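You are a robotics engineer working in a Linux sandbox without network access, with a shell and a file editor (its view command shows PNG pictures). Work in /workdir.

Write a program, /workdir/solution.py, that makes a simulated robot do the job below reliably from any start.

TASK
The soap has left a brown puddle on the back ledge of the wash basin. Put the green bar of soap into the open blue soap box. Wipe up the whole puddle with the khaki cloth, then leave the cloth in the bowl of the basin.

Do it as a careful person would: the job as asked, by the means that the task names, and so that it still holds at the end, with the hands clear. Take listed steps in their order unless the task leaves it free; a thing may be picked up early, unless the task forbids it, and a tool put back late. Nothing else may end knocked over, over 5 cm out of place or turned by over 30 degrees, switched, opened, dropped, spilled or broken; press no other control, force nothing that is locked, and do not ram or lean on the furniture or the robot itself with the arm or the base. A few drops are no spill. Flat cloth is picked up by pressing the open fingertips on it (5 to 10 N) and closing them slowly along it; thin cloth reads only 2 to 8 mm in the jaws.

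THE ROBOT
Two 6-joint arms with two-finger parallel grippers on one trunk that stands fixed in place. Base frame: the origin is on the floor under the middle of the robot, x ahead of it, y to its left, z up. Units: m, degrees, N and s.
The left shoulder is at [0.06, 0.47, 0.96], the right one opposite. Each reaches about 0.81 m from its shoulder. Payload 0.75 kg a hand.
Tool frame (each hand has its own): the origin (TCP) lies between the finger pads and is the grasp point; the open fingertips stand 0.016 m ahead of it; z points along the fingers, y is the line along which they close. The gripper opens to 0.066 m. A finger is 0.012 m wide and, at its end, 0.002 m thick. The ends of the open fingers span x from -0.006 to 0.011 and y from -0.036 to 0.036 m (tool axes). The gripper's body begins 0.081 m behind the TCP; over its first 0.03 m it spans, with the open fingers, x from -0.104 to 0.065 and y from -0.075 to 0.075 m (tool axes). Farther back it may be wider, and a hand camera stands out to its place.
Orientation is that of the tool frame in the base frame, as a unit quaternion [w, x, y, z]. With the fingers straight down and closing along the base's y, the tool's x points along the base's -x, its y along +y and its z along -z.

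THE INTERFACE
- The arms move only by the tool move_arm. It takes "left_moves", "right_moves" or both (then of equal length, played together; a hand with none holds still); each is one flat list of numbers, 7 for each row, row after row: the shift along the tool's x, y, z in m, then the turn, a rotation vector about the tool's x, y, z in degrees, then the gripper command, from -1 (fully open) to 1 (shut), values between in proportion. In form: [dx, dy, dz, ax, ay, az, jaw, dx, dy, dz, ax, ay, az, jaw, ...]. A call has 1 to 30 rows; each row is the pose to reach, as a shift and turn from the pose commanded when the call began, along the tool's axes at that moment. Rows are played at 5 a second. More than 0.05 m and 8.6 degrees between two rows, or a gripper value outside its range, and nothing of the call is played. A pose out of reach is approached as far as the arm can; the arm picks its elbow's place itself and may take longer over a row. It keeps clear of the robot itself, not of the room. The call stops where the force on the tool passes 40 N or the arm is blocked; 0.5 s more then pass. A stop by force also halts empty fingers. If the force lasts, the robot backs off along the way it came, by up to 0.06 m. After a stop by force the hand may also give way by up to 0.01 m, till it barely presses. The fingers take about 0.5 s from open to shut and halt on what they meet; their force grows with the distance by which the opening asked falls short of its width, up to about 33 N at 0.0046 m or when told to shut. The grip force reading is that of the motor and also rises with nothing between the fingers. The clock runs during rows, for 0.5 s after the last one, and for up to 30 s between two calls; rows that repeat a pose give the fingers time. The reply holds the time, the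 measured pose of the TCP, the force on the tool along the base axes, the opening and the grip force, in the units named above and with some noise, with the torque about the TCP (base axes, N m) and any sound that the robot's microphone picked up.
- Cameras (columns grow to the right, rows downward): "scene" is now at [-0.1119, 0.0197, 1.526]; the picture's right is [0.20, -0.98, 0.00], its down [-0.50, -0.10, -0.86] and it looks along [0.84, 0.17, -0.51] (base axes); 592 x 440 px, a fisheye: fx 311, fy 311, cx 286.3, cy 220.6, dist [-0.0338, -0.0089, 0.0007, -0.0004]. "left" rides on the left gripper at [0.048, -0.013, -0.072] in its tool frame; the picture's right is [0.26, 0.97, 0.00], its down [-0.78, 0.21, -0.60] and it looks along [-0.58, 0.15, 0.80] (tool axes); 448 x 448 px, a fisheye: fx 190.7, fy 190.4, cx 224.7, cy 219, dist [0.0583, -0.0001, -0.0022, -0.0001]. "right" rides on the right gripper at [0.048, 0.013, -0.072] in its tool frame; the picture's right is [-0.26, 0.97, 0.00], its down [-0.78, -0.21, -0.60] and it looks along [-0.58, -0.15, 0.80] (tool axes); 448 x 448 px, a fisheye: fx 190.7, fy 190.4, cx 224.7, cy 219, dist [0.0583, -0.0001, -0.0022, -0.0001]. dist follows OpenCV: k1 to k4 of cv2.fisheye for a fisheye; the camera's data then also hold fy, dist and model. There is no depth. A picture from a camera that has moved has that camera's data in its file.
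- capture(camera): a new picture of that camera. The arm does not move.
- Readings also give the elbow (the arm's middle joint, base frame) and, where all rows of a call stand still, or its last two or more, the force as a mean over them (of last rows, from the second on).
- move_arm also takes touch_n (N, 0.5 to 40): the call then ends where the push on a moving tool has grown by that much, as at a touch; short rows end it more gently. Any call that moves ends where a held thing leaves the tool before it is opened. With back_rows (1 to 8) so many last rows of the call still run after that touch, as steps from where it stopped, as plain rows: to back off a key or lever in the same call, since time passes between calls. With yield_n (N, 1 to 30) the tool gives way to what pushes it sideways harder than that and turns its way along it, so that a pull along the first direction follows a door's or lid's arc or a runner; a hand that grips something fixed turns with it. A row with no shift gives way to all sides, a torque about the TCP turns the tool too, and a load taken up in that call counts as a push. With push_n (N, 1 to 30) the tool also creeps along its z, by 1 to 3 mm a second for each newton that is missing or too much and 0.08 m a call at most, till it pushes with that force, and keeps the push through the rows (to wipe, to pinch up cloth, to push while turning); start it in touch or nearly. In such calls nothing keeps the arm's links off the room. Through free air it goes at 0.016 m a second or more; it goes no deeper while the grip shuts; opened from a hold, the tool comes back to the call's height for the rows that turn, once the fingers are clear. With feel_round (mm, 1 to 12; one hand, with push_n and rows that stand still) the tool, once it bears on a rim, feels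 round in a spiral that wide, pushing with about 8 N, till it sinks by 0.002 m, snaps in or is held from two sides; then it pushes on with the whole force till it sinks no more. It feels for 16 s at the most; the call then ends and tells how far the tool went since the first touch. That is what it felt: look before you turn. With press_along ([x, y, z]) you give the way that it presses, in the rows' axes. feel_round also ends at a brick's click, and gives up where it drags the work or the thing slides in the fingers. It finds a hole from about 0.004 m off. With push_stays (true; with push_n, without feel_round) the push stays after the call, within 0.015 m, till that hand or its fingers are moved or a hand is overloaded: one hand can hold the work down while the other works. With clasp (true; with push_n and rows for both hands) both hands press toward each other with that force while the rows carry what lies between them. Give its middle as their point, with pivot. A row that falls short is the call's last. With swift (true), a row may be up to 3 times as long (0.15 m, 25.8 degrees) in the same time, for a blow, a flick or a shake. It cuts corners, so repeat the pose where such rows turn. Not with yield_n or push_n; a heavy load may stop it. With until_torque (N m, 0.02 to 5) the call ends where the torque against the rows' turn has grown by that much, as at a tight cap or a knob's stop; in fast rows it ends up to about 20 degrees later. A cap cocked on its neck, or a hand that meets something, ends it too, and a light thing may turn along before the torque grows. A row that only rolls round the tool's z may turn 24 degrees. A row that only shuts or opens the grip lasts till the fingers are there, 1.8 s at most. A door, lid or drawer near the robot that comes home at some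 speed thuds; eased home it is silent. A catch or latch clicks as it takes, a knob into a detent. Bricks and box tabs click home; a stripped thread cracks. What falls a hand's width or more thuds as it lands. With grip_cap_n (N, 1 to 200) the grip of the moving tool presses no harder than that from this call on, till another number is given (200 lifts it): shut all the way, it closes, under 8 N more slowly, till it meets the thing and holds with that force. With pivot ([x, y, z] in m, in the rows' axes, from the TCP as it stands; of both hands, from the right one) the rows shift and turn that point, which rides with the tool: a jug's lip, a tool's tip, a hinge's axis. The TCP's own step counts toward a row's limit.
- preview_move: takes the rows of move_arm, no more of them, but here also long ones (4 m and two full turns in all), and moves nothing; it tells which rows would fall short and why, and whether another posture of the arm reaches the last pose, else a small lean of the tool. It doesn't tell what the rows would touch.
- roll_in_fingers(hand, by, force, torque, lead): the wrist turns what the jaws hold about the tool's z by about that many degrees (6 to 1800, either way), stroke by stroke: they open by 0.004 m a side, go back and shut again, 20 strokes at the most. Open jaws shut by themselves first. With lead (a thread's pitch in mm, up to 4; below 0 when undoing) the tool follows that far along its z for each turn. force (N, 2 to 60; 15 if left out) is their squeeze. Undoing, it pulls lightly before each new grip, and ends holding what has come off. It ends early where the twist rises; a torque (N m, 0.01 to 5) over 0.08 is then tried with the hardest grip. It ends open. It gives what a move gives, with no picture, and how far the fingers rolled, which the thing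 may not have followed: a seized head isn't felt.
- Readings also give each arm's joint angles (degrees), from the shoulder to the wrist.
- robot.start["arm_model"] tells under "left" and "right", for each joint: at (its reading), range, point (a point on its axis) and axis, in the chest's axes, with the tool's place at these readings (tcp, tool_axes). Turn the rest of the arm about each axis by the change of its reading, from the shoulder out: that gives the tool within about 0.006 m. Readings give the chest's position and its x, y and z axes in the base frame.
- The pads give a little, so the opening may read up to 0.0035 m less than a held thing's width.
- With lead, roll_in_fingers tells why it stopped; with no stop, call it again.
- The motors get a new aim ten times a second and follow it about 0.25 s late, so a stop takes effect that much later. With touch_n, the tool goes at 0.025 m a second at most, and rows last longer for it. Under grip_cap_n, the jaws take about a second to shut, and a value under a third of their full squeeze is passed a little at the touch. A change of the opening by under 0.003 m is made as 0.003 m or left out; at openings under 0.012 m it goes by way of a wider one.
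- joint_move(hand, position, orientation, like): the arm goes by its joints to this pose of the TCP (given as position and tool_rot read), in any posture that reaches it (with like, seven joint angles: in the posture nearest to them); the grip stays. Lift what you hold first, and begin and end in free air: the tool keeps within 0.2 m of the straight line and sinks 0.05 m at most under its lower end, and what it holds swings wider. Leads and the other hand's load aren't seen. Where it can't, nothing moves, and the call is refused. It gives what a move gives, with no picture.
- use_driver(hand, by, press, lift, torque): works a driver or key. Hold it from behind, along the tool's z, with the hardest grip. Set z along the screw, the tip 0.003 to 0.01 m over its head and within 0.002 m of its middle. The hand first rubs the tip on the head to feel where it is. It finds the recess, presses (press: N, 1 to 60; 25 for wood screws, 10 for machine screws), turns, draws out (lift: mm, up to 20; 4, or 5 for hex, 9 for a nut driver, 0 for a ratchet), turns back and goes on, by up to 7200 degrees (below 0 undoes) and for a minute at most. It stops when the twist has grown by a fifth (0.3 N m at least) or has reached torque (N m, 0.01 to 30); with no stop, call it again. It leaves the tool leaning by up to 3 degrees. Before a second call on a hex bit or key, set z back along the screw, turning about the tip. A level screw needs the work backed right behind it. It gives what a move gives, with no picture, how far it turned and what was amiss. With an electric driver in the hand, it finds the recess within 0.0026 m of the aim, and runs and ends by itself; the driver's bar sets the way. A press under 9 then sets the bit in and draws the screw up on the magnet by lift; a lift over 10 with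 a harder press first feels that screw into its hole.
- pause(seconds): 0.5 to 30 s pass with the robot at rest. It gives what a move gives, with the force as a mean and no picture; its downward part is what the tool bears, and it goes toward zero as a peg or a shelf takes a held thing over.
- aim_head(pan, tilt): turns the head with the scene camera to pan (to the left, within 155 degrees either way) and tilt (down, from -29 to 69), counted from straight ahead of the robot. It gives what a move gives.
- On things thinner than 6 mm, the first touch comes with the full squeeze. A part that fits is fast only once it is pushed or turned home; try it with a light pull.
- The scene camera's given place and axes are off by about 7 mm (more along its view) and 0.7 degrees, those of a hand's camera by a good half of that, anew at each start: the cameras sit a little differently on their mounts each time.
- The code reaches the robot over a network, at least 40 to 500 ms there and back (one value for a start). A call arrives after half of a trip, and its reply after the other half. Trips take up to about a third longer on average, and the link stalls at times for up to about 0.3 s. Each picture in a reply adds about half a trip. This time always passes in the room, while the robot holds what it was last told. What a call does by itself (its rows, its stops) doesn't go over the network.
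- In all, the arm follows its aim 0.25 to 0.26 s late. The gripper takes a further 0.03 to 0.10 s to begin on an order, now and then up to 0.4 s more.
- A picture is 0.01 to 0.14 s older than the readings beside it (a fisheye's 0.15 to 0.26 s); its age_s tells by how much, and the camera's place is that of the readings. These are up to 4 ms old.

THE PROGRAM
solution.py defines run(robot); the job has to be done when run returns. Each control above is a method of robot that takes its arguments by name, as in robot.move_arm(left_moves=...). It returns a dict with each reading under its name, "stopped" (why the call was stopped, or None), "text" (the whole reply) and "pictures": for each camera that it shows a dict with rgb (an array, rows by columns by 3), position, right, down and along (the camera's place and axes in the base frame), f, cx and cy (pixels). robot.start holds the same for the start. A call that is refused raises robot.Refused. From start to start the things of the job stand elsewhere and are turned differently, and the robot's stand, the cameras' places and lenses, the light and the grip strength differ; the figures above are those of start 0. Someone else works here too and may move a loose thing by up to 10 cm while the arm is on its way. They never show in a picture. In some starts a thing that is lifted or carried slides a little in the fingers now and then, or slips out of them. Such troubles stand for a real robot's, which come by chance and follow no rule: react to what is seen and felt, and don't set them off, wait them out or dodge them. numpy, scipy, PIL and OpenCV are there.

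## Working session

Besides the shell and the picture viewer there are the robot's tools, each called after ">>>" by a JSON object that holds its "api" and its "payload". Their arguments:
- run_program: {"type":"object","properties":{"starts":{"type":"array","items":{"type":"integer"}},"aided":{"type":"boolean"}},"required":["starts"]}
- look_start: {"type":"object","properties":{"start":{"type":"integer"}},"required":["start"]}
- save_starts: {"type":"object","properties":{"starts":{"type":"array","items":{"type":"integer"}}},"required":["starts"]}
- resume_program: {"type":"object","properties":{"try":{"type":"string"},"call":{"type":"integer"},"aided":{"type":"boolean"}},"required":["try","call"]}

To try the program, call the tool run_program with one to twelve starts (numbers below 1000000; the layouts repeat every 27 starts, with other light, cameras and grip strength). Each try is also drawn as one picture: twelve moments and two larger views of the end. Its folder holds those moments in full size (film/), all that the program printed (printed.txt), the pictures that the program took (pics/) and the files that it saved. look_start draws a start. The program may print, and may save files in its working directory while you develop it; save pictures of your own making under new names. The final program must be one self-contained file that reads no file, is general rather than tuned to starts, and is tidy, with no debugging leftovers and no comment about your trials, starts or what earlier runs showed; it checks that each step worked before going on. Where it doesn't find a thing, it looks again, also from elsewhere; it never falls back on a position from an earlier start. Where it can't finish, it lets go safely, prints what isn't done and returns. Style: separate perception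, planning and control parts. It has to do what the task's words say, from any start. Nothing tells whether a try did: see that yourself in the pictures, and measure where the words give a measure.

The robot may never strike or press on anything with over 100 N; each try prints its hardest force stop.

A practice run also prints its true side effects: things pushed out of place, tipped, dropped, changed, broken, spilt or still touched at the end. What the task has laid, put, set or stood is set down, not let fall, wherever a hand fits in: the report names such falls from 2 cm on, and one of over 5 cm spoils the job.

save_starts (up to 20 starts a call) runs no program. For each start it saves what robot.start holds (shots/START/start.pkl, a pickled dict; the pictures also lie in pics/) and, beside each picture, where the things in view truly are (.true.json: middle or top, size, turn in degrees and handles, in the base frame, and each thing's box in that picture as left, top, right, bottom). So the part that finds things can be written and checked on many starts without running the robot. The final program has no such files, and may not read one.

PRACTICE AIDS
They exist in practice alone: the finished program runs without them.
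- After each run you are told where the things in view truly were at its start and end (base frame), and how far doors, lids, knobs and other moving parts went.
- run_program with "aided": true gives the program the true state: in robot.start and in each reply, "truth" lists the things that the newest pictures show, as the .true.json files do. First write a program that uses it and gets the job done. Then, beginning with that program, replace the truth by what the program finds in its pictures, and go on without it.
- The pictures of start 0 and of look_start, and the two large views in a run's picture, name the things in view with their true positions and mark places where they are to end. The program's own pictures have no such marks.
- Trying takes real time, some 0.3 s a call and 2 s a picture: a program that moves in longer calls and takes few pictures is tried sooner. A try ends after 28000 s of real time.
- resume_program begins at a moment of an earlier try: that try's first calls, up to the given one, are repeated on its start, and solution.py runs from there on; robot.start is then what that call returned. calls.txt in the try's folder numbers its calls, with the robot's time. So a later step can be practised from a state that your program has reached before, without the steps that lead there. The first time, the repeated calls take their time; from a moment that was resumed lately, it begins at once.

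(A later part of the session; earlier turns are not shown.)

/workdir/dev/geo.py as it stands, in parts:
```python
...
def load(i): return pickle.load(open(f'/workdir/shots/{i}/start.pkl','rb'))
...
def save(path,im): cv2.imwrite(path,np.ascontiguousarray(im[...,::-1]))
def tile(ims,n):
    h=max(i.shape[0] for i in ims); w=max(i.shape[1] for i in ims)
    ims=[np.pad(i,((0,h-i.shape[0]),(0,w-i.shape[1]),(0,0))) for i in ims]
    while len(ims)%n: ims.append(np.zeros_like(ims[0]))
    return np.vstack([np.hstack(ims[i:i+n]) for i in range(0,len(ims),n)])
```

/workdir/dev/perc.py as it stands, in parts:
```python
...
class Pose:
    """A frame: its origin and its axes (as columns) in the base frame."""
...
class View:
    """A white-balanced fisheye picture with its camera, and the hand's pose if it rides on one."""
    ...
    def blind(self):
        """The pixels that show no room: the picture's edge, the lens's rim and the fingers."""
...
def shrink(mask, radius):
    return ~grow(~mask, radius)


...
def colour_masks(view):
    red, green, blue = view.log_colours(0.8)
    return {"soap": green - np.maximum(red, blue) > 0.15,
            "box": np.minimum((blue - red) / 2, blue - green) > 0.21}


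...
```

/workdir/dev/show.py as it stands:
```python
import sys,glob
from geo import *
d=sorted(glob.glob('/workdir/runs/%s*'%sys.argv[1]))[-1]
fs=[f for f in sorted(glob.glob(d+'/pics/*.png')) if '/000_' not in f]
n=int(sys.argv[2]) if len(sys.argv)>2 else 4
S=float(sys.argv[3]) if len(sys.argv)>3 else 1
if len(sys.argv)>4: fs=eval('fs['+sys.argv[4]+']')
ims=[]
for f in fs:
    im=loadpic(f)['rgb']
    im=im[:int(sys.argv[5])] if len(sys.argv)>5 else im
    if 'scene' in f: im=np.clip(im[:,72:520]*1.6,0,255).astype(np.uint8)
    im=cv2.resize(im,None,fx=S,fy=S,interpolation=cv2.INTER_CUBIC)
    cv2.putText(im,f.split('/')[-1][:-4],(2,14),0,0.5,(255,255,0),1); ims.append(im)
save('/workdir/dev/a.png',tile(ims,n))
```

>>> {"api": "run_program", "payload": {"starts": [0,7,14], "aided": true}}

```text
start 0: the program ran to its end; ended at 53 s after 34 calls; force stops 0; side effects: soap box is still touched; picture: runs/009_start0/film.png
truly, at the start (base frame, m): bar of soap middle [0.39, 0.043, 0.702], turned 152.0 degrees; blue soap box top [0.526, 0.109, 0.693], turned -100.0 degrees; khaki wiping cloth middle [0.671, -0.247, 0.854], its own corners [[0.607, -0.287, 0.854], [0.619, -0.31, 0.852], [0.625, -0.304, 0.858], [0.613, -0.285, 0.853]], 28% lying open; wash basin top [0.505, -0.347, 0.766], turned -90.0 degrees; storage box lid middle [0.459, 0.096, 0.685], turned -79.0 degrees; basin tap lever middle [0.686, -0.347, 0.978], turned to 0.0 degrees (shut 0.0, open 90.0); soap box middle [0.526, 0.109, 0.701], turned -100.0 degrees; soap box lid middle [0.68, -0.45, 1.122], turned -90.0 degrees; storage box middle [0.459, 0.096, 0.622], turned -79.0 degrees; clothes peg middle [0.417, 0.085, 0.569], turned 13.0 degrees; clothes peg middle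 [0.424, 0.037, 0.569], turned 9.0 degrees
truly, at the end (base frame, m): bar of soap middle [0.529, 0.107, 0.766], turned -101.0 degrees; blue soap box top [0.524, 0.11, 0.753], turned -100.0 degrees; khaki wiping cloth middle [0.671, -0.247, 0.854], its own corners [[0.607, -0.287, 0.854], [0.619, -0.31, 0.852], [0.625, -0.304, 0.858], [0.613, -0.285, 0.853]], 28% lying open; wash basin top [0.505, -0.347, 0.766], turned -90.0 degrees; soap box middle [0.524, 0.11, 0.761], turned -100.0 degrees; storage box lid middle [0.459, 0.096, 0.685], turned -78.0 degrees; storage box middle [0.459, 0.096, 0.622], turned -78.0 degrees; clothes peg middle [0.504, 0.103, 0.569], turned 10.0 degrees; peg jaw middle [0.508, 0.11, 0.569], turned to -0.0 degrees (shut 0.0, open 14.0); clothes peg middle [0.497, 0.126, 0.569], turned 12.0 degrees; peg jaw middle [0.5, 0.133, 0.569], turned to -0.0 degrees (shut 0.0, open 14.0); clothes peg middle [0.498, 0.151, 0.569], turned 14.0 degrees; clothes peg middle [0.417, 0.086, 0.569], turned 13.0 degrees; peg jaw middle [0.42, 0.092, 0.569], turned to -0.0 degrees (shut 0.0, open 14.0); clothes peg middle [0.409, 0.109, 0.569], turned 15.0 degrees; peg jaw middle [0.419, 0.067, 0.569], turned to -0.0 degrees (shut 0.0, open 14.0)
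truly, parts that move: basin tap lever turns from 0 (shut) to 90 (open) degrees: 0 at the start, 0 to 0 on the way, 0 at the end; peg jaw turns from 0 (shut) to 14 (open) degrees: -0 at the start, -0 to -0 on the way, -0 at the end; peg jaw turns from 0 (shut) to 14 (open) degrees: -0 at the start, -0 to -0 on the way, -0 at the end; peg jaw turns from 0 (shut) to 14 (open) degrees: -0 at the start, -0 to -0 on the way, -0 at the end; peg jaw turns from 0 (shut) to 14 (open) degrees: -0 at the start, -0 to -0 on the way, -0 at the end; peg jaw turns from 0 (shut) to 14 (open) degrees: -0 at the start, -0 to -0 on the way, -0 at the end; peg jaw turns from 0 (shut) to 14 (open) degrees: -0 at the start, -0 to -0 on the way, -0 at the end; peg jaw turns from 0 (shut) to 14 (open) degrees: -0 at the start, -0 to -0 on the way, -0 at the end
0.0487 0.7077] vs [0.388  0.0485 0.7078] open 0.0456 None
     bar of soap [0.39, 0.042, 0.702] 151.0 12
     soap box [0.526, 0.109, 0.701] -100.0 2
in hand [0.0056 0.0013 0.01  ]
      play 6 [0.3854 0.0515 0.7469]
      play 2 [0.3893 0.0488 0.752 ]
lift True err [ 1.3  0.3 -0.8] [ 0.   0.1 -0.5] q [  52.   52.    0.   68.   -0.   60. -154.] None
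lift tool [0.3896 0.0489 0.7519] vs [0.3893 0.0488 0.752 ] open 0.0456 None
     bar of soap [0.392, 0.042, 0.746] 151.0 11
     soap box [0.525, 0.109, 0.701] -100.0 2
in hand None
[ 2.3754 -1.8323  0.    ]
      play 25 [0.4999 0.0961 0.773 ]
      play 6 [0.5207 0.1091 0.7713]
carry True err [-1.0146  0.7945 -0.4499] [-0.1  0.1  0.1] q [ 38.  60.   0.  48.  -0.  69. -60.] None
over tool [0.5209 0.1092 0.7715] vs [0.5207 0.1091 0.7713] open 0.0455 None
     bar of soap [0.521, 0.109, 0.765] -100.0 15
     soap box [0.525, 0.109, 0.701] -100.0 2
box [0.5246 0.116  0.6939] in hand [0.0033 0.0019 0.0114]
      play 4 [0.5255 0.1102 0.7333]
      play 2 [0.5213 0.1123 0.7292]
      play 3 [0.5255 0.1094 0.7336]
      play 2 [0.52   0.1134 0.7256]
      play 2 [0.5243 0.1114 0.7338]
carry True err [0.804  0.1005 1.8116] [ 0.1  0.2 -0.2] q [ 38.  64.   0.  46.  -0.  67. -60.] None
over tool [0.5243 0.1115 0.7338] vs [0.5243 0.1114 0.7338] open 0.0455 None
     bar of soap [0.524, 0.112, 0.728] -100.0 15
     soap box [0.525, 0.109, 0.701] -100.0 2
box [0.5252 0.1154 0.6901] in hand [-0.0098  0.004   0.0185]
      play 5 [0.5283 0.1066 0.7138]
      play 2 [0.5278 0.1071 0.7119]
      play 2 [0.527  0.1077 0.7122]
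      play 2 [0.5271 0.1078 0.712 ]
      play 2 [0.5273 0.1079 0.7112]
carry False err [ 3.2146 -2.8588  8.0021] [-0.8 -0.4  0.2] q [ 38.  67.   0.  45.  -0.  64. -62.] None
over tool [0.5275 0.108  0.7112] vs [0.5273 0.1079 0.7112] open 0.0455 None
     bar of soap [0.528, 0.107, 0.706] -101.0 11
     soap box [0.525, 0.109, 0.701] -100.0 2
box [0.5272 0.1148 0.693 ] in hand None
      play 6 [0.5268 0.1086 0.7102]
open tool [0.527  0.1087 0.7101] vs [0.5268 0.1086 0.7102] open 0.0482 None
     bar of soap [0.527, 0.108, 0.706] -101.0 13
     soap box [0.526, 0.109, 0.701] -100.0 2
      play 8 [0.5154 0.1224 0.7347]
      play 6 [0.5251 0.1088 0.7788]
up True err [-1.7  0.2 -1.4] [-0.   0.  -0.2] q [ 38.  59.   0.  47.  -0.  70. -61.] None
up tool [0.5253 0.1088 0.7786] vs [0.5251 0.1088 0.7788] open 0.0554 None
     bar of soap [0.529, 0.107, 0.766] -101.0 1
     soap box [0.524, 0.11, 0.761] -100.0 1

start 7: the program ran to its end; ended at 34 s after 33 calls; force stops 1, the hardest at 46 N; side effects: soap box is still touched; picture: runs/009_start7/film.png
truly, at the start (base frame, m): bar of soap middle [0.431, 0.081, 0.701], turned -118.0 degrees; blue soap box top [0.511, 0.109, 0.691], turned 91.0 degrees; khaki wiping cloth middle [0.671, -0.247, 0.854], its own corners [[0.607, -0.287, 0.854], [0.619, -0.31, 0.852], [0.625, -0.304, 0.858], [0.613, -0.285, 0.853]], 28% lying open; wash basin top [0.505, -0.347, 0.766], turned -90.0 degrees; basin tap lever middle [0.686, -0.347, 0.978], turned to 0.0 degrees (shut 0.0, open 90.0); soap box lid middle [0.68, -0.45, 1.122], turned -90.0 degrees; storage box lid middle [0.459, 0.096, 0.685], turned -79.0 degrees; soap box middle [0.511, 0.109, 0.699], turned 91.0 degrees; storage box middle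 [0.459, 0.096, 0.622], turned -79.0 degrees; clothes peg middle [0.409, 0.108, 0.569], turned 15.0 degrees; peg jaw middle [0.412, 0.115, 0.569], turned to -0.0 degrees (shut 0.0, open 14.0); clothes peg middle [0.402, 0.131, 0.569], turned 8.0 degrees; peg jaw middle [0.42, 0.092, 0.569], turned to -0.0 degrees (shut 0.0, open 14.0); clothes peg middle [0.416, 0.061, 0.569], turned 11.0 degrees; peg jaw middle [0.405, 0.137, 0.569], turned to -0.0 degrees (shut 0.0, open 14.0); peg jaw middle [0.427, 0.044, 0.569], turned to -0.0 degrees (shut 0.0, open 14.0)
truly, at the end (base frame, m): bar of soap middle [0.519, 0.103, 0.776], turned -87.0 degrees; blue soap box top [0.518, 0.104, 0.763], turned 93.0 degrees; khaki wiping cloth middle [0.671, -0.247, 0.854], its own corners [[0.607, -0.287, 0.854], [0.619, -0.31, 0.852], [0.625, -0.304, 0.858], [0.613, -0.285, 0.853]], 28% lying open; wash basin top [0.505, -0.347, 0.766], turned -90.0 degrees; soap box middle [0.518, 0.104, 0.771], turned 93.0 degrees; storage box lid middle [0.462, 0.095, 0.685], turned -79.0 degrees; storage box middle [0.462, 0.095, 0.622], turned -79.0 degrees; clothes peg middle [0.499, 0.125, 0.569], turned 12.0 degrees; peg jaw middle [0.502, 0.131, 0.569], turned to -0.0 degrees (shut 0.0, open 14.0); clothes peg middle [0.5, 0.149, 0.569], turned 14.0 degrees; peg jaw middle [0.503, 0.156, 0.569], turned to -0.0 degrees (shut 0.0, open 14.0); peg jaw middle [0.422, 0.091, 0.569], turned to -0.0 degrees (shut 0.0, open 14.0); clothes peg middle [0.412, 0.108, 0.569], turned 15.0 degrees; peg jaw middle [0.415, 0.114, 0.569], turned to -0.0 degrees (shut 0.0, open 14.0); clothes peg middle [0.418, 0.06, 0.569], turned 11.0 degrees; clothes peg middle [0.404, 0.131, 0.569], turned 8.0 degrees
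truly, parts that move: basin tap lever turns from 0 (shut) to 90 (open) degrees: 0 at the start, 0 to 0 on the way, 0 at the end; peg jaw turns from 0 (shut) to 14 (open) degrees: -0 at the start, -0 to -0 on the way, -0 at the end; peg jaw turns from 0 (shut) to 14 (open) degrees: -0 at the start, -0 to -0 on the way, -0 at the end; peg jaw turns from 0 (shut) to 14 (open) degrees: -0 at the start, -0 to -0 on the way, -0 at the end; peg jaw turns from 0 (shut) to 14 (open) degrees: -0 at the start, -0 to -0 on the way, -0 at the end; peg jaw turns from 0 (shut) to 14 (open) degrees: -0 at the start, -0 to -0 on the way, -0 at the end; peg jaw turns from 0 (shut) to 14 (open) degrees: -0 at the start, -0 to -0 on the way, -0 at the end; peg jaw turns from 0 (shut) to 14 (open) degrees: -0 at the start, -0 to -0 on the way, -0 at the end
shut tool [0.4363 0.087  0.7025] vs [0.4362 0.0874 0.7025] open 0.0454 None
     bar of soap [0.433, 0.081, 0.701] -118.0 0
     soap box [0.513, 0.109, 0.699] 92.0 0
in hand [0.0083 0.0024 0.0068]
      play 6 [0.4342 0.0885 0.7438]
      play 2 [0.4376 0.0859 0.7503]
lift True err [ 1.4 -1.5  2.8] [ 0.5  0.1 -0.1] q [ 46.  53.   0.  66.  -0.  61. 105.] None
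lift tool [0.4375 0.0855 0.7503] vs [0.4376 0.0859 0.7503] open 0.0454 None
     bar of soap [0.434, 0.079, 0.749] -118.0 3
     soap box [0.513, 0.109, 0.699] 92.0 0
in hand [0.0088 0.0003 0.0073]
[ 4.6928 -3.7387  0.    ]
      play 10 [0.5144 0.1099 0.747 ]
      play 2 [0.5156 0.1112 0.7468]
carry True err [ 0.4093 -0.9136 -0.6697] [-0.1  0.1  0. ] q [ 38.  58.   0.  56.   0.  60. 130.] None
over tool [0.5157 0.1112 0.7467] vs [0.5156 0.1112 0.7468] open 0.0454 None
     bar of soap [0.517, 0.105, 0.746] -86.0 7
     soap box [0.513, 0.109, 0.699] 92.0 0
box [0.5128 0.1106 0.6857] in hand [-0.0047  0.0031  0.0146]
      play 4 [0.5115 0.1181 0.7241]
      play 2 [0.5129 0.1161 0.7232]
carry True err [ 0.8009 -0.029  -0.1675] [-0.1 -0.1 -0.2] q [ 38.  59.   0.  58.   0.  56. 128.] None
over tool [0.5131 0.1159 0.723 ] vs [0.5129 0.1161 0.7232] open 0.0454 None
     bar of soap [0.514, 0.11, 0.722] -87.0 7
     soap box [0.513, 0.109, 0.699] 92.0 0
box None in hand [0.0003 0.0008 0.0112]
      play 3 [0.5134 0.1138 0.7065]
      play 2 [0.514  0.1136 0.7065]
      play 2 [0.5142 0.1136 0.7064]
      play 2 [0.5148 0.1132 0.7062]
      play 2 [0.5152 0.113  0.7061]
carry False err [ 3.1009 -3.129   7.7325] [0.5 0.5 0. ] q [ 38.  62.   0.  57.   0.  54. 128.] None
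over tool [0.5156 0.1129 0.706 ] vs [0.5152 0.113  0.7061] open 0.0456 None
     bar of soap [0.516, 0.107, 0.706] -87.0 7
     soap box [0.514, 0.108, 0.699] 92.0 0
box [0.5125 0.107  0.687 ] in hand None
      play 6 [0.5172 0.112  0.7089]
open tool [0.518  0.1119 0.709 ] vs [0.5172 0.112  0.7089] open 0.0485 stopped in row 4 (left hand): the force on the tool passed its limit at 46 N (the readings are from after the stop); the commanded pose is now the measured one
     bar of soap [0.519, 0.106, 0.705] -87.0 10
     soap box [0.518, 0.107, 0.7] 93.0 1
      play 8 [0.5191 0.1101 0.7816]
up True err [ 1.9 -1.9  2.7] [ 0.3 -0.3 -0.5] q [ 38.  54.   0.  57.   0.  62. 129.] None
up tool [0.5194 0.1101 0.7816] vs [0.5191 0.1101 0.7816] open 0.0504 None
     bar of soap [0.519, 0.103, 0.776] -87.0 11
     soap box [0.518, 0.104, 0.771] 93.0 0

start 14: the program ran to its end; ended at 80 s after 38 calls; force stops 0; side effects: none; picture: runs/009_start14/film.png
truly, at the start (base frame, m): bar of soap middle [0.375, 0.086, 0.701], turned 90.0 degrees; blue soap box top [0.507, 0.089, 0.691], turned 63.0 degrees; khaki wiping cloth middle [0.671, -0.247, 0.854], its own corners [[0.607, -0.287, 0.854], [0.62, -0.31, 0.852], [0.625, -0.304, 0.858], [0.613, -0.285, 0.853]], 28% lying open; wash basin top [0.505, -0.347, 0.766], turned -90.0 degrees; basin tap lever middle [0.686, -0.347, 0.978], turned to 0.0 degrees (shut 0.0, open 90.0); soap box lid middle [0.68, -0.45, 1.122], turned -90.0 degrees; storage box lid middle [0.459, 0.096, 0.685], turned -79.0 degrees; soap box middle [0.507, 0.089, 0.699], turned 63.0 degrees; storage box middle [0.459, 0.096, 0.622], turned -79.0 degrees; clothes peg middle [0.409, 0.109, 0.569], turned 15.0 degrees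; clothes peg middle [0.417, 0.086, 0.569], turned 13.0 degrees; clothes peg middle [0.416, 0.061, 0.569], turned 11.0 degrees; peg jaw middle [0.42, 0.092, 0.569], turned to -0.0 degrees (shut 0.0, open 14.0); peg jaw middle [0.412, 0.115, 0.569], turned to -0.0 degrees (shut 0.0, open 14.0); clothes peg middle [0.402, 0.132, 0.569], turned 8.0 degrees; peg jaw middle [0.405, 0.138, 0.569], turned to -0.0 degrees (shut 0.0, open 14.0)
truly, at the end (base frame, m): bar of soap middle [0.511, 0.088, 0.714], turned 130.0 degrees; blue soap box top [0.519, 0.089, 0.691], turned 62.0 degrees; khaki wiping cloth middle [0.671, -0.247, 0.854], its own corners [[0.607, -0.287, 0.854], [0.62, -0.31, 0.852], [0.625, -0.304, 0.858], [0.613, -0.285, 0.853]], 28% lying open; wash basin top [0.505, -0.347, 0.766], turned -90.0 degrees; soap box middle [0.519, 0.089, 0.699], turned 62.0 degrees; storage box lid middle [0.473, 0.095, 0.685], turned -78.0 degrees; storage box middle [0.473, 0.095, 0.622], turned -78.0 degrees; clothes peg middle [0.506, 0.125, 0.569], turned 13.0 degrees; peg jaw middle [0.509, 0.131, 0.569], turned to -0.0 degrees (shut 0.0, open 14.0); clothes peg middle [0.426, 0.085, 0.569], turned 13.0 degrees; peg jaw middle [0.429, 0.091, 0.569], turned to -0.0 degrees (shut 0.0, open 14.0); clothes peg middle [0.418, 0.107, 0.569], turned 15.0 degrees; peg jaw middle [0.421, 0.114, 0.569], turned to -0.0 degrees (shut 0.0, open 14.0); clothes peg middle [0.411, 0.13, 0.569], turned 8.0 degrees; peg jaw middle [0.414, 0.137, 0.569], turned to -0.0 degrees (shut 0.0, open 14.0); basin tap lever middle [0.686, -0.347, 0.978], turned to 0.0 degrees (shut 0.0, open 90.0)
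truly, parts that move: basin tap lever turns from 0 (shut) to 90 (open) degrees: 0 at the start, 0 to 0 on the way, 0 at the end; peg jaw turns from 0 (shut) to 14 (open) degrees: -0 at the start, -0 to -0 on the way, -0 at the end; peg jaw turns from 0 (shut) to 14 (open) degrees: -0 at the start, -0 to -0 on the way, -0 at the end; peg jaw turns from 0 (shut) to 14 (open) degrees: -0 at the start, -0 to -0 on the way, -0 at the end; peg jaw turns from 0 (shut) to 14 (open) degrees: -0 at the start, -0 to -0 on the way, -0 at the end; peg jaw turns from 0 (shut) to 14 (open) degrees: -0 at the start, -0 to -0 on the way, -0 at the end; peg jaw turns from 0 (shut) to 14 (open) degrees: -0 at the start, -0 to -0 on the way, -0 at the end; peg jaw turns from 0 (shut) to 14 (open) degrees: -0 at the start, -0 to -0 on the way, -0 at the end
of soap [0.374, 0.087, 0.703] 89.0 15
     soap box [0.519, 0.088, 0.699] 63.0 0
in hand [0.0052 0.0032 0.0055]
      play 6 [0.377  0.0988 0.7469]
lift True err [ 0.9  0.8 -3.6] [-0.4 -0.3 -0.1] q [ 50.  45.   0.  83.  -0.  53. 143.] None
lift tool [0.3768 0.0989 0.7469] vs [0.377  0.0988 0.7469] open 0.0432 None
     bar of soap [0.375, 0.088, 0.749] 89.0 15
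     soap box [0.519, 0.088, 0.699] 63.0 0
in hand [0.0048 0.0029 0.0013]
[ 4.4455 -4.0296  0.    ]
      play 18 [0.4975 0.0687 0.7884]
      play 7 [0.4989 0.0723 0.784 ]
      play 7 [0.4987 0.069  0.7893]
      play 7 [0.4972 0.0705 0.7839]
      play 7 [0.4995 0.0706 0.7899]
carry True err [0.9883 0.2421 2.637 ] [ 0.  -0.3 22.5] q [ 42.  58.   0.  48.   0.  68. 175.] None
over tool [0.4992 0.0707 0.7898] vs [0.4995 0.0706 0.7899] open 0.042 None
     bar of soap [0.496, 0.066, 0.796] 129.0 13
     soap box [0.519, 0.088, 0.699] 63.0 0
box [0.4907 0.0879 0.7487] in hand [-0.0018  0.0021  0.0009]
      play 8 [0.4848 0.0915 0.7829]
      play 8 [0.4852 0.0912 0.7858]
      play 8 [0.4856 0.0901 0.7867]
      play 8 [0.4852 0.0908 0.7852]
      play 8 [0.4863 0.0893 0.789 ]
carry True err [ 0.8816 -1.0241  2.8031] [ 0.   0.2 24.6] q [ 42.  51.   0.  61.  -0.  62. 175.] None
over tool [0.4865 0.0892 0.7888] vs [0.4863 0.0893 0.789 ] open 0.042 None
     bar of soap [0.483, 0.085, 0.795] 130.0 14
     soap box [0.519, 0.088, 0.699] 63.0 0
box [0.5158 0.0971 0.6945] in hand [-0.0028  0.004   0.0026]
      play 25 [0.5087 0.0908 0.7273]
      play 25 [0.513  0.0896 0.7165]
      play 25 [0.5151 0.0913 0.7136]
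      play 25 [0.5143 0.0934 0.7084]
      play 25 [0.5143 0.0937 0.7082]
carry True err [1.1709 0.6133 0.6157] [ -0.5   0.1 110.2] q [ 39.  64.   0.  51.   1.  58. 175.] None
over tool [0.5145 0.0937 0.7083] vs [0.5143 0.0937 0.7082] open 0.0418 None
     bar of soap [0.512, 0.088, 0.717] 132.0 17
     soap box [0.52, 0.088, 0.699] 63.0 0
box [0.4994 0.1012 0.7206] in hand None
      play 6 [0.5155 0.096  0.7087]
open tool [0.5155 0.0957 0.7088] vs [0.5155 0.096  0.7087] open 0.054 None
     bar of soap [0.512, 0.088, 0.714] 131.0 21
     soap box [0.519, 0.088, 0.699] 63.0 0
      play 8 [0.5119 0.0993 0.7629]
      play 3 [0.5166 0.0957 0.7793]
up True err [ 1.1 -0.3  0.6] [ 0.2  0.2 -0.1] q [ 39.  57.   0.  52.   0.  65. 175.] None
up tool [0.5164 0.0956 0.7793] vs [0.5166 0.0957 0.7793] open 0.054 None
     bar of soap [0.511, 0.088, 0.714] 130.0 21
     soap box [0.519, 0.089, 0.699] 62.0 0
```

```bash
cd /workdir/dev; head -50 ../runs/009_start14/printed.txt; head -40 ../runs/009_start0/printed.txt; python show.py 009_start0 5 0.9
```

```text
[0.3671 0.0993 0.6834] [0.4966 0.1089 0.6801]
[93.368  66.8738] [ 0. -0. -0.]
      play 16 [0.4296 0.1062 0.8266]
      play 2 [0.4324 0.1047 0.8288]
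look True err [ 0.54    0.6284 -1.2   ] [ 0.1  0.1 -0.4] q [ 44.  42.   0.  71.   0.  67. 138.] None
look tool [0.4323 0.1045 0.829 ] vs [0.4324 0.1047 0.8288] open 0.066 None
     bar of soap [0.375, 0.086, 0.701] 90.0 12
     soap box [0.507, 0.089, 0.699] 63.0 0
mount [ 2.0749 -3.185  -0.8008]
[0.3701 0.0868 0.7008] [0.503  0.0994 0.6847]
[92.9556 67.5331] [ 0. -0. -0.]
      play 6 [0.3697 0.0925 0.7713]
      play 2 [0.3698 0.0915 0.7687]
hover True err [-0.0338 -0.2562 -0.1028] [0.3 0.  0.4] q [ 51.  42.   0.  84.  -0.  54. 143.] None
hover tool [0.3697 0.0911 0.7689] vs [0.3698 0.0915 0.7687] open 0.066 None
     bar of soap [0.375, 0.086, 0.701] 90.0 12
     soap box [0.507, 0.089, 0.699] 63.0 0
[0.3735 0.0938 0.6968] 93.84324016154373 [0.5033 0.1048 0.6918]
      play 3 [0.3724 0.0975 0.7357]
hover True err [-0.7316 -1.2716  0.8553] [-0.3  0.4 -0.1] q [ 50.  45.   0.  85.   1.  50. 143.] None
hover tool [0.3723 0.0973 0.7358] vs [0.3724 0.0975 0.7357] open 0.066 None
     bar of soap [0.375, 0.086, 0.701] 90.0 12
     soap box [0.507, 0.089, 0.699] 63.0 0
[0.3757 0.0932 0.6982] 93.74432023982874 [0.5037 0.0677 0.7298]
      play 4 [0.3733 0.0995 0.7059]
      play 2 [0.3755 0.0973 0.7055]
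down True err [ 0.144  -0.9242 -0.7218] [-0.1 -0.2  0. ] q [ 50.  50.   0.  83.  -0.  48. 143.] None
down tool [0.3755 0.0974 0.7055] vs [0.3755 0.0973 0.7055] open 0.066 None
     bar of soap [0.377, 0.085, 0.701] 90.0 12
     soap box [0.509, 0.089, 0.699] 63.0 0
in hand [ 0.006  -0.0034  0.0063]
      play 10 [0.3761 0.098  0.7055]
shut tool [0.3763 0.0979 0.7054] vs [0.3761 0.098  0.7055] open 0.044 None
     bar of soap [0.374, 0.087, 0.703] 89.0 15
     soap box [0.519, 0.088, 0.699] 63.0 0
in hand [0.0052 0.0032 0.0055]
      play 6 [0.377  0.0988 0.7469]
lift True err [ 0.9  0.8 -3.6] [-0.4 -0.3 -0.1] q [ 50.  45.   0.  83.  -0.  53. 143.] None
lift tool [0.3768 0.0989 0.7469] vs [0.377  0.0988 0.7469] open 0.0432 None
     bar of soap [0.375, 0.088, 0.749] 89.0 15
     soap box [0.519, 0.088, 0.699] 63.0 0
in hand [0.0048 0.0029 0.0013]
[ 4.4455 -4.0296  0.    ]
      play 18 [0.4975 0.0687 0.7884]
      play 7 [0.4989 0.0723 0.784 ]
      play 7 [0.4987 0.069  0.7893]
      play 7 [0.4972 0.0705 0.7839]
      play 7 [0.4995 0.0706 0.7899]
carry True err [0.9883 0.2421 2.637 ] [ 0.  -0.3 22.5] q [ 42.  58.   0.  48.   0.  68. 175.] None
over tool [0.4992 0.0707 0.7898] vs [0.4995 0.0706 0.7899] open 0.042 None
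[0.3891 0.0522 0.6747] [0.5176 0.1208 0.6852]
[332.3597 260.9505] [ 2.519  -1.3192  0.    ]
      play 10 [0.4527 0.0874 0.8264]
look True err [-0.635   0.8569 -3.6   ] [ 0.   0.  -0.1] q [44. 48.  0. 60.  0. 72. 17.] None
look tool [0.4527 0.0872 0.8263] vs [0.4527 0.0874 0.8264] open 0.066 None
     bar of soap [0.39, 0.043, 0.702] 152.0 12
     soap box [0.526, 0.109, 0.701] -100.0 2
mount [ 2.727   2.5704 -3.9433]
[0.3849 0.0485 0.7007] [0.5206 0.118  0.6887]
[153.424  260.8496] [0. 0. 0.]
      play 25 [0.389  0.0591 0.7766]
      play 5 [0.3798 0.0506 0.7683]
hover True err [-0.6082 -0.1406 -0.4062] [0.  0.1 0.1] q [  53.   49.    0.   70.   -0.   61. -154.] None
hover tool [0.3799 0.0508 0.7683] vs [0.3798 0.0506 0.7683] open 0.066 None
     bar of soap [0.39, 0.043, 0.702] 152.0 12
     soap box [0.526, 0.109, 0.701] -100.0 2
[0.3926 0.0486 0.6993] 153.40695913569536 [0.524  0.1159 0.7069]
      play 3 [0.3891 0.05   0.738 ]
hover True err [ 0.968  -0.8143  0.6654] [-0.1  0.  -0.1] q [  52.   53.    0.   68.    0.   59. -155.] None
hover tool [0.3892 0.05   0.7379] vs [0.3891 0.05   0.738 ] open 0.066 None
     bar of soap [0.39, 0.043, 0.702] 152.0 12
     soap box [0.526, 0.109, 0.701] -100.0 2
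[0.393  0.0476 0.6996] 153.3658928255467 [0.5227 0.113  0.7136]
      play 5 [0.3876 0.0502 0.708 ]
down True err [-0.9652  0.3318  0.4054] [-0.  -0.1  0.1] q [  52.   57.    0.   67.    0.   56. -155.] None
down tool [0.3877 0.0501 0.708 ] vs [0.3876 0.0502 0.708 ] open 0.066 None
     bar of soap [0.39, 0.043, 0.702] 152.0 12
     soap box [0.526, 0.109, 0.701] -100.0 2
in hand [0.0069 0.0007 0.008 ]
      play 10 [0.388  0.0485 0.7078]
shut tool [0.3885 0.0487 0.7077] vs [0.388  0.0485 0.7078] open 0.0456 None
     bar of soap [0.39, 0.042, 0.702] 151.0 12
     soap box [0.526, 0.109, 0.701] -100.0 2
in hand [0.0056 0.0013 0.01  ]
      play 6 [0.3854 0.0515 0.7469]
      play 2 [0.3893 0.0488 0.752 ]
lift True err [ 1.3  0.3 -0.8] [ 0.   0.1 -0.5] q [  52.   52.    0.   68.   -0.   60. -154.] None
lift tool [0.3896 0.0489 0.7519] vs [0.3893 0.0488 0.752 ] open 0.0456 None
     bar of soap [0.392, 0.042, 0.746] 151.0 11
     soap box [0.525, 0.109, 0.701] -100.0 2
```

View /workdir/dev/a.png

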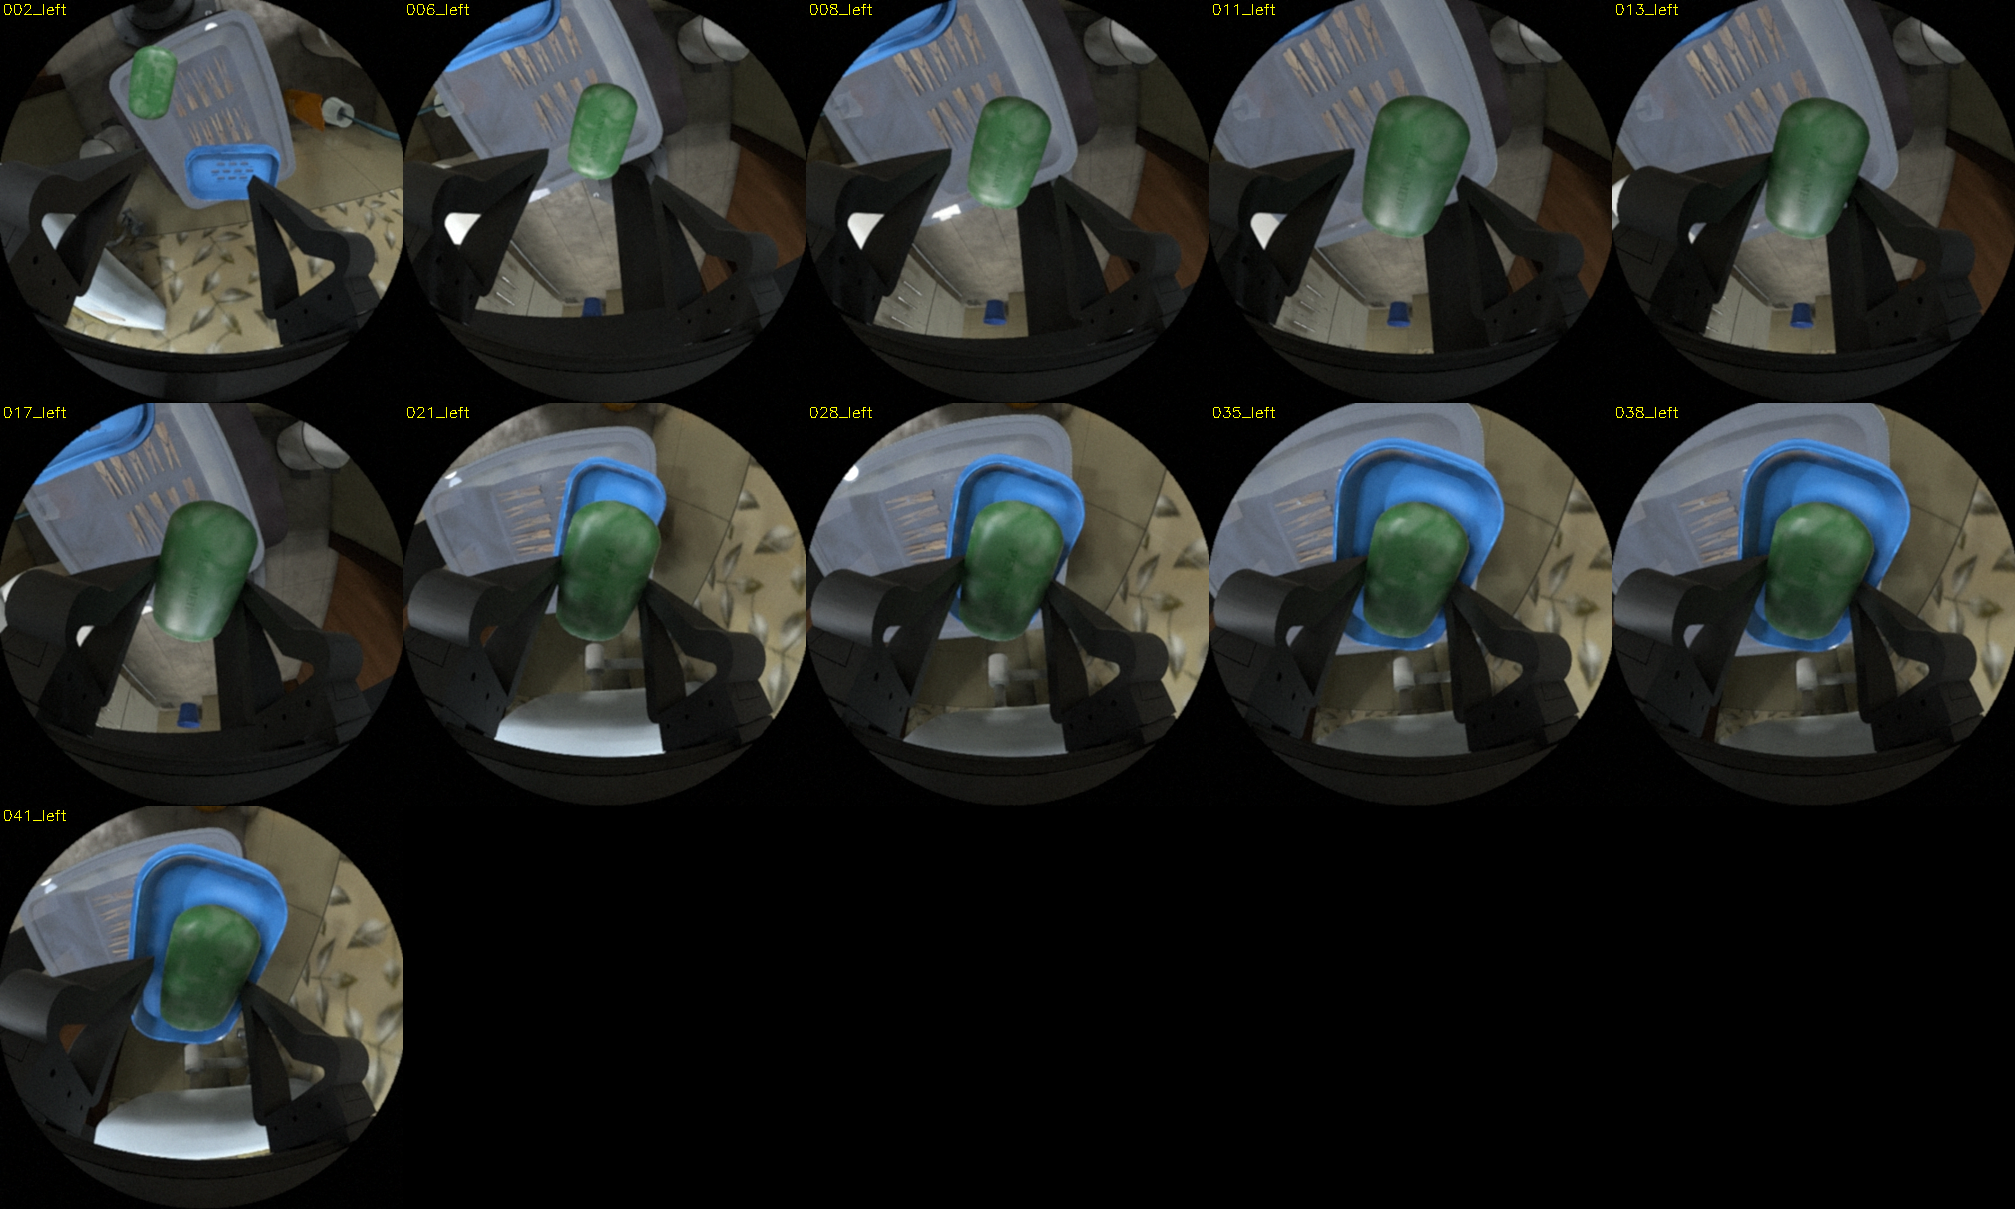

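View /workdir/runs/009_start14/film.png

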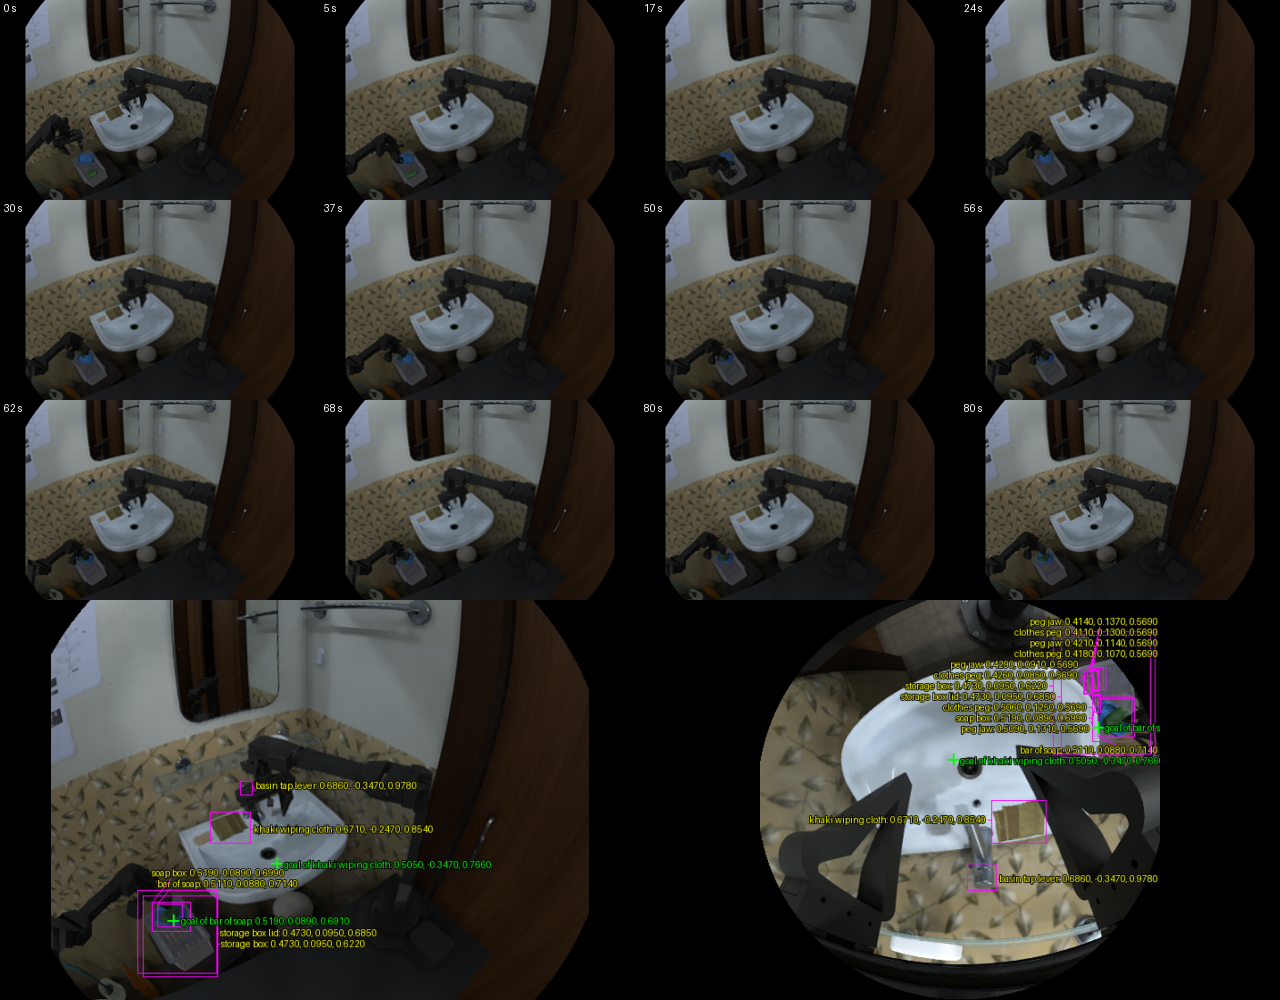

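```bash
cd /workdir/dev; cat > v1.py <<'E'
import pickle,sys,geo
from perc import *
ims=[]
for run,idx in(('009_start0',[0,2,3,6,7,8]),('009_start7',[0,2,3,6,7,8]),('009_start14',[0,2,3,5,6,7])):
    L=pickle.load(open(f'../runs/{run}/log.pkl','rb'))
    for k in idx:
        tag,pic,t,op,tr,white=L[k]; v=View(pic,white,tool=Pose(*t),opening=op)
        im=np.clip((v.rgb/255.)**0.7*255,0,255).astype(np.uint8)
        m=colour_masks(v)
        for n,c in(('soap',(255,0,255)),('box',(255,255,0))):
            im[m[n]&~shrink(m[n],1)]=c
        b=v.blind(); im[b&~shrink(b,1)]=(255,0,0)
        ims.append(im[20:300,70:390])
geo.save('a.png',geo.tile(ims,6))
E
python v1.py
```

```text
(no output)
```

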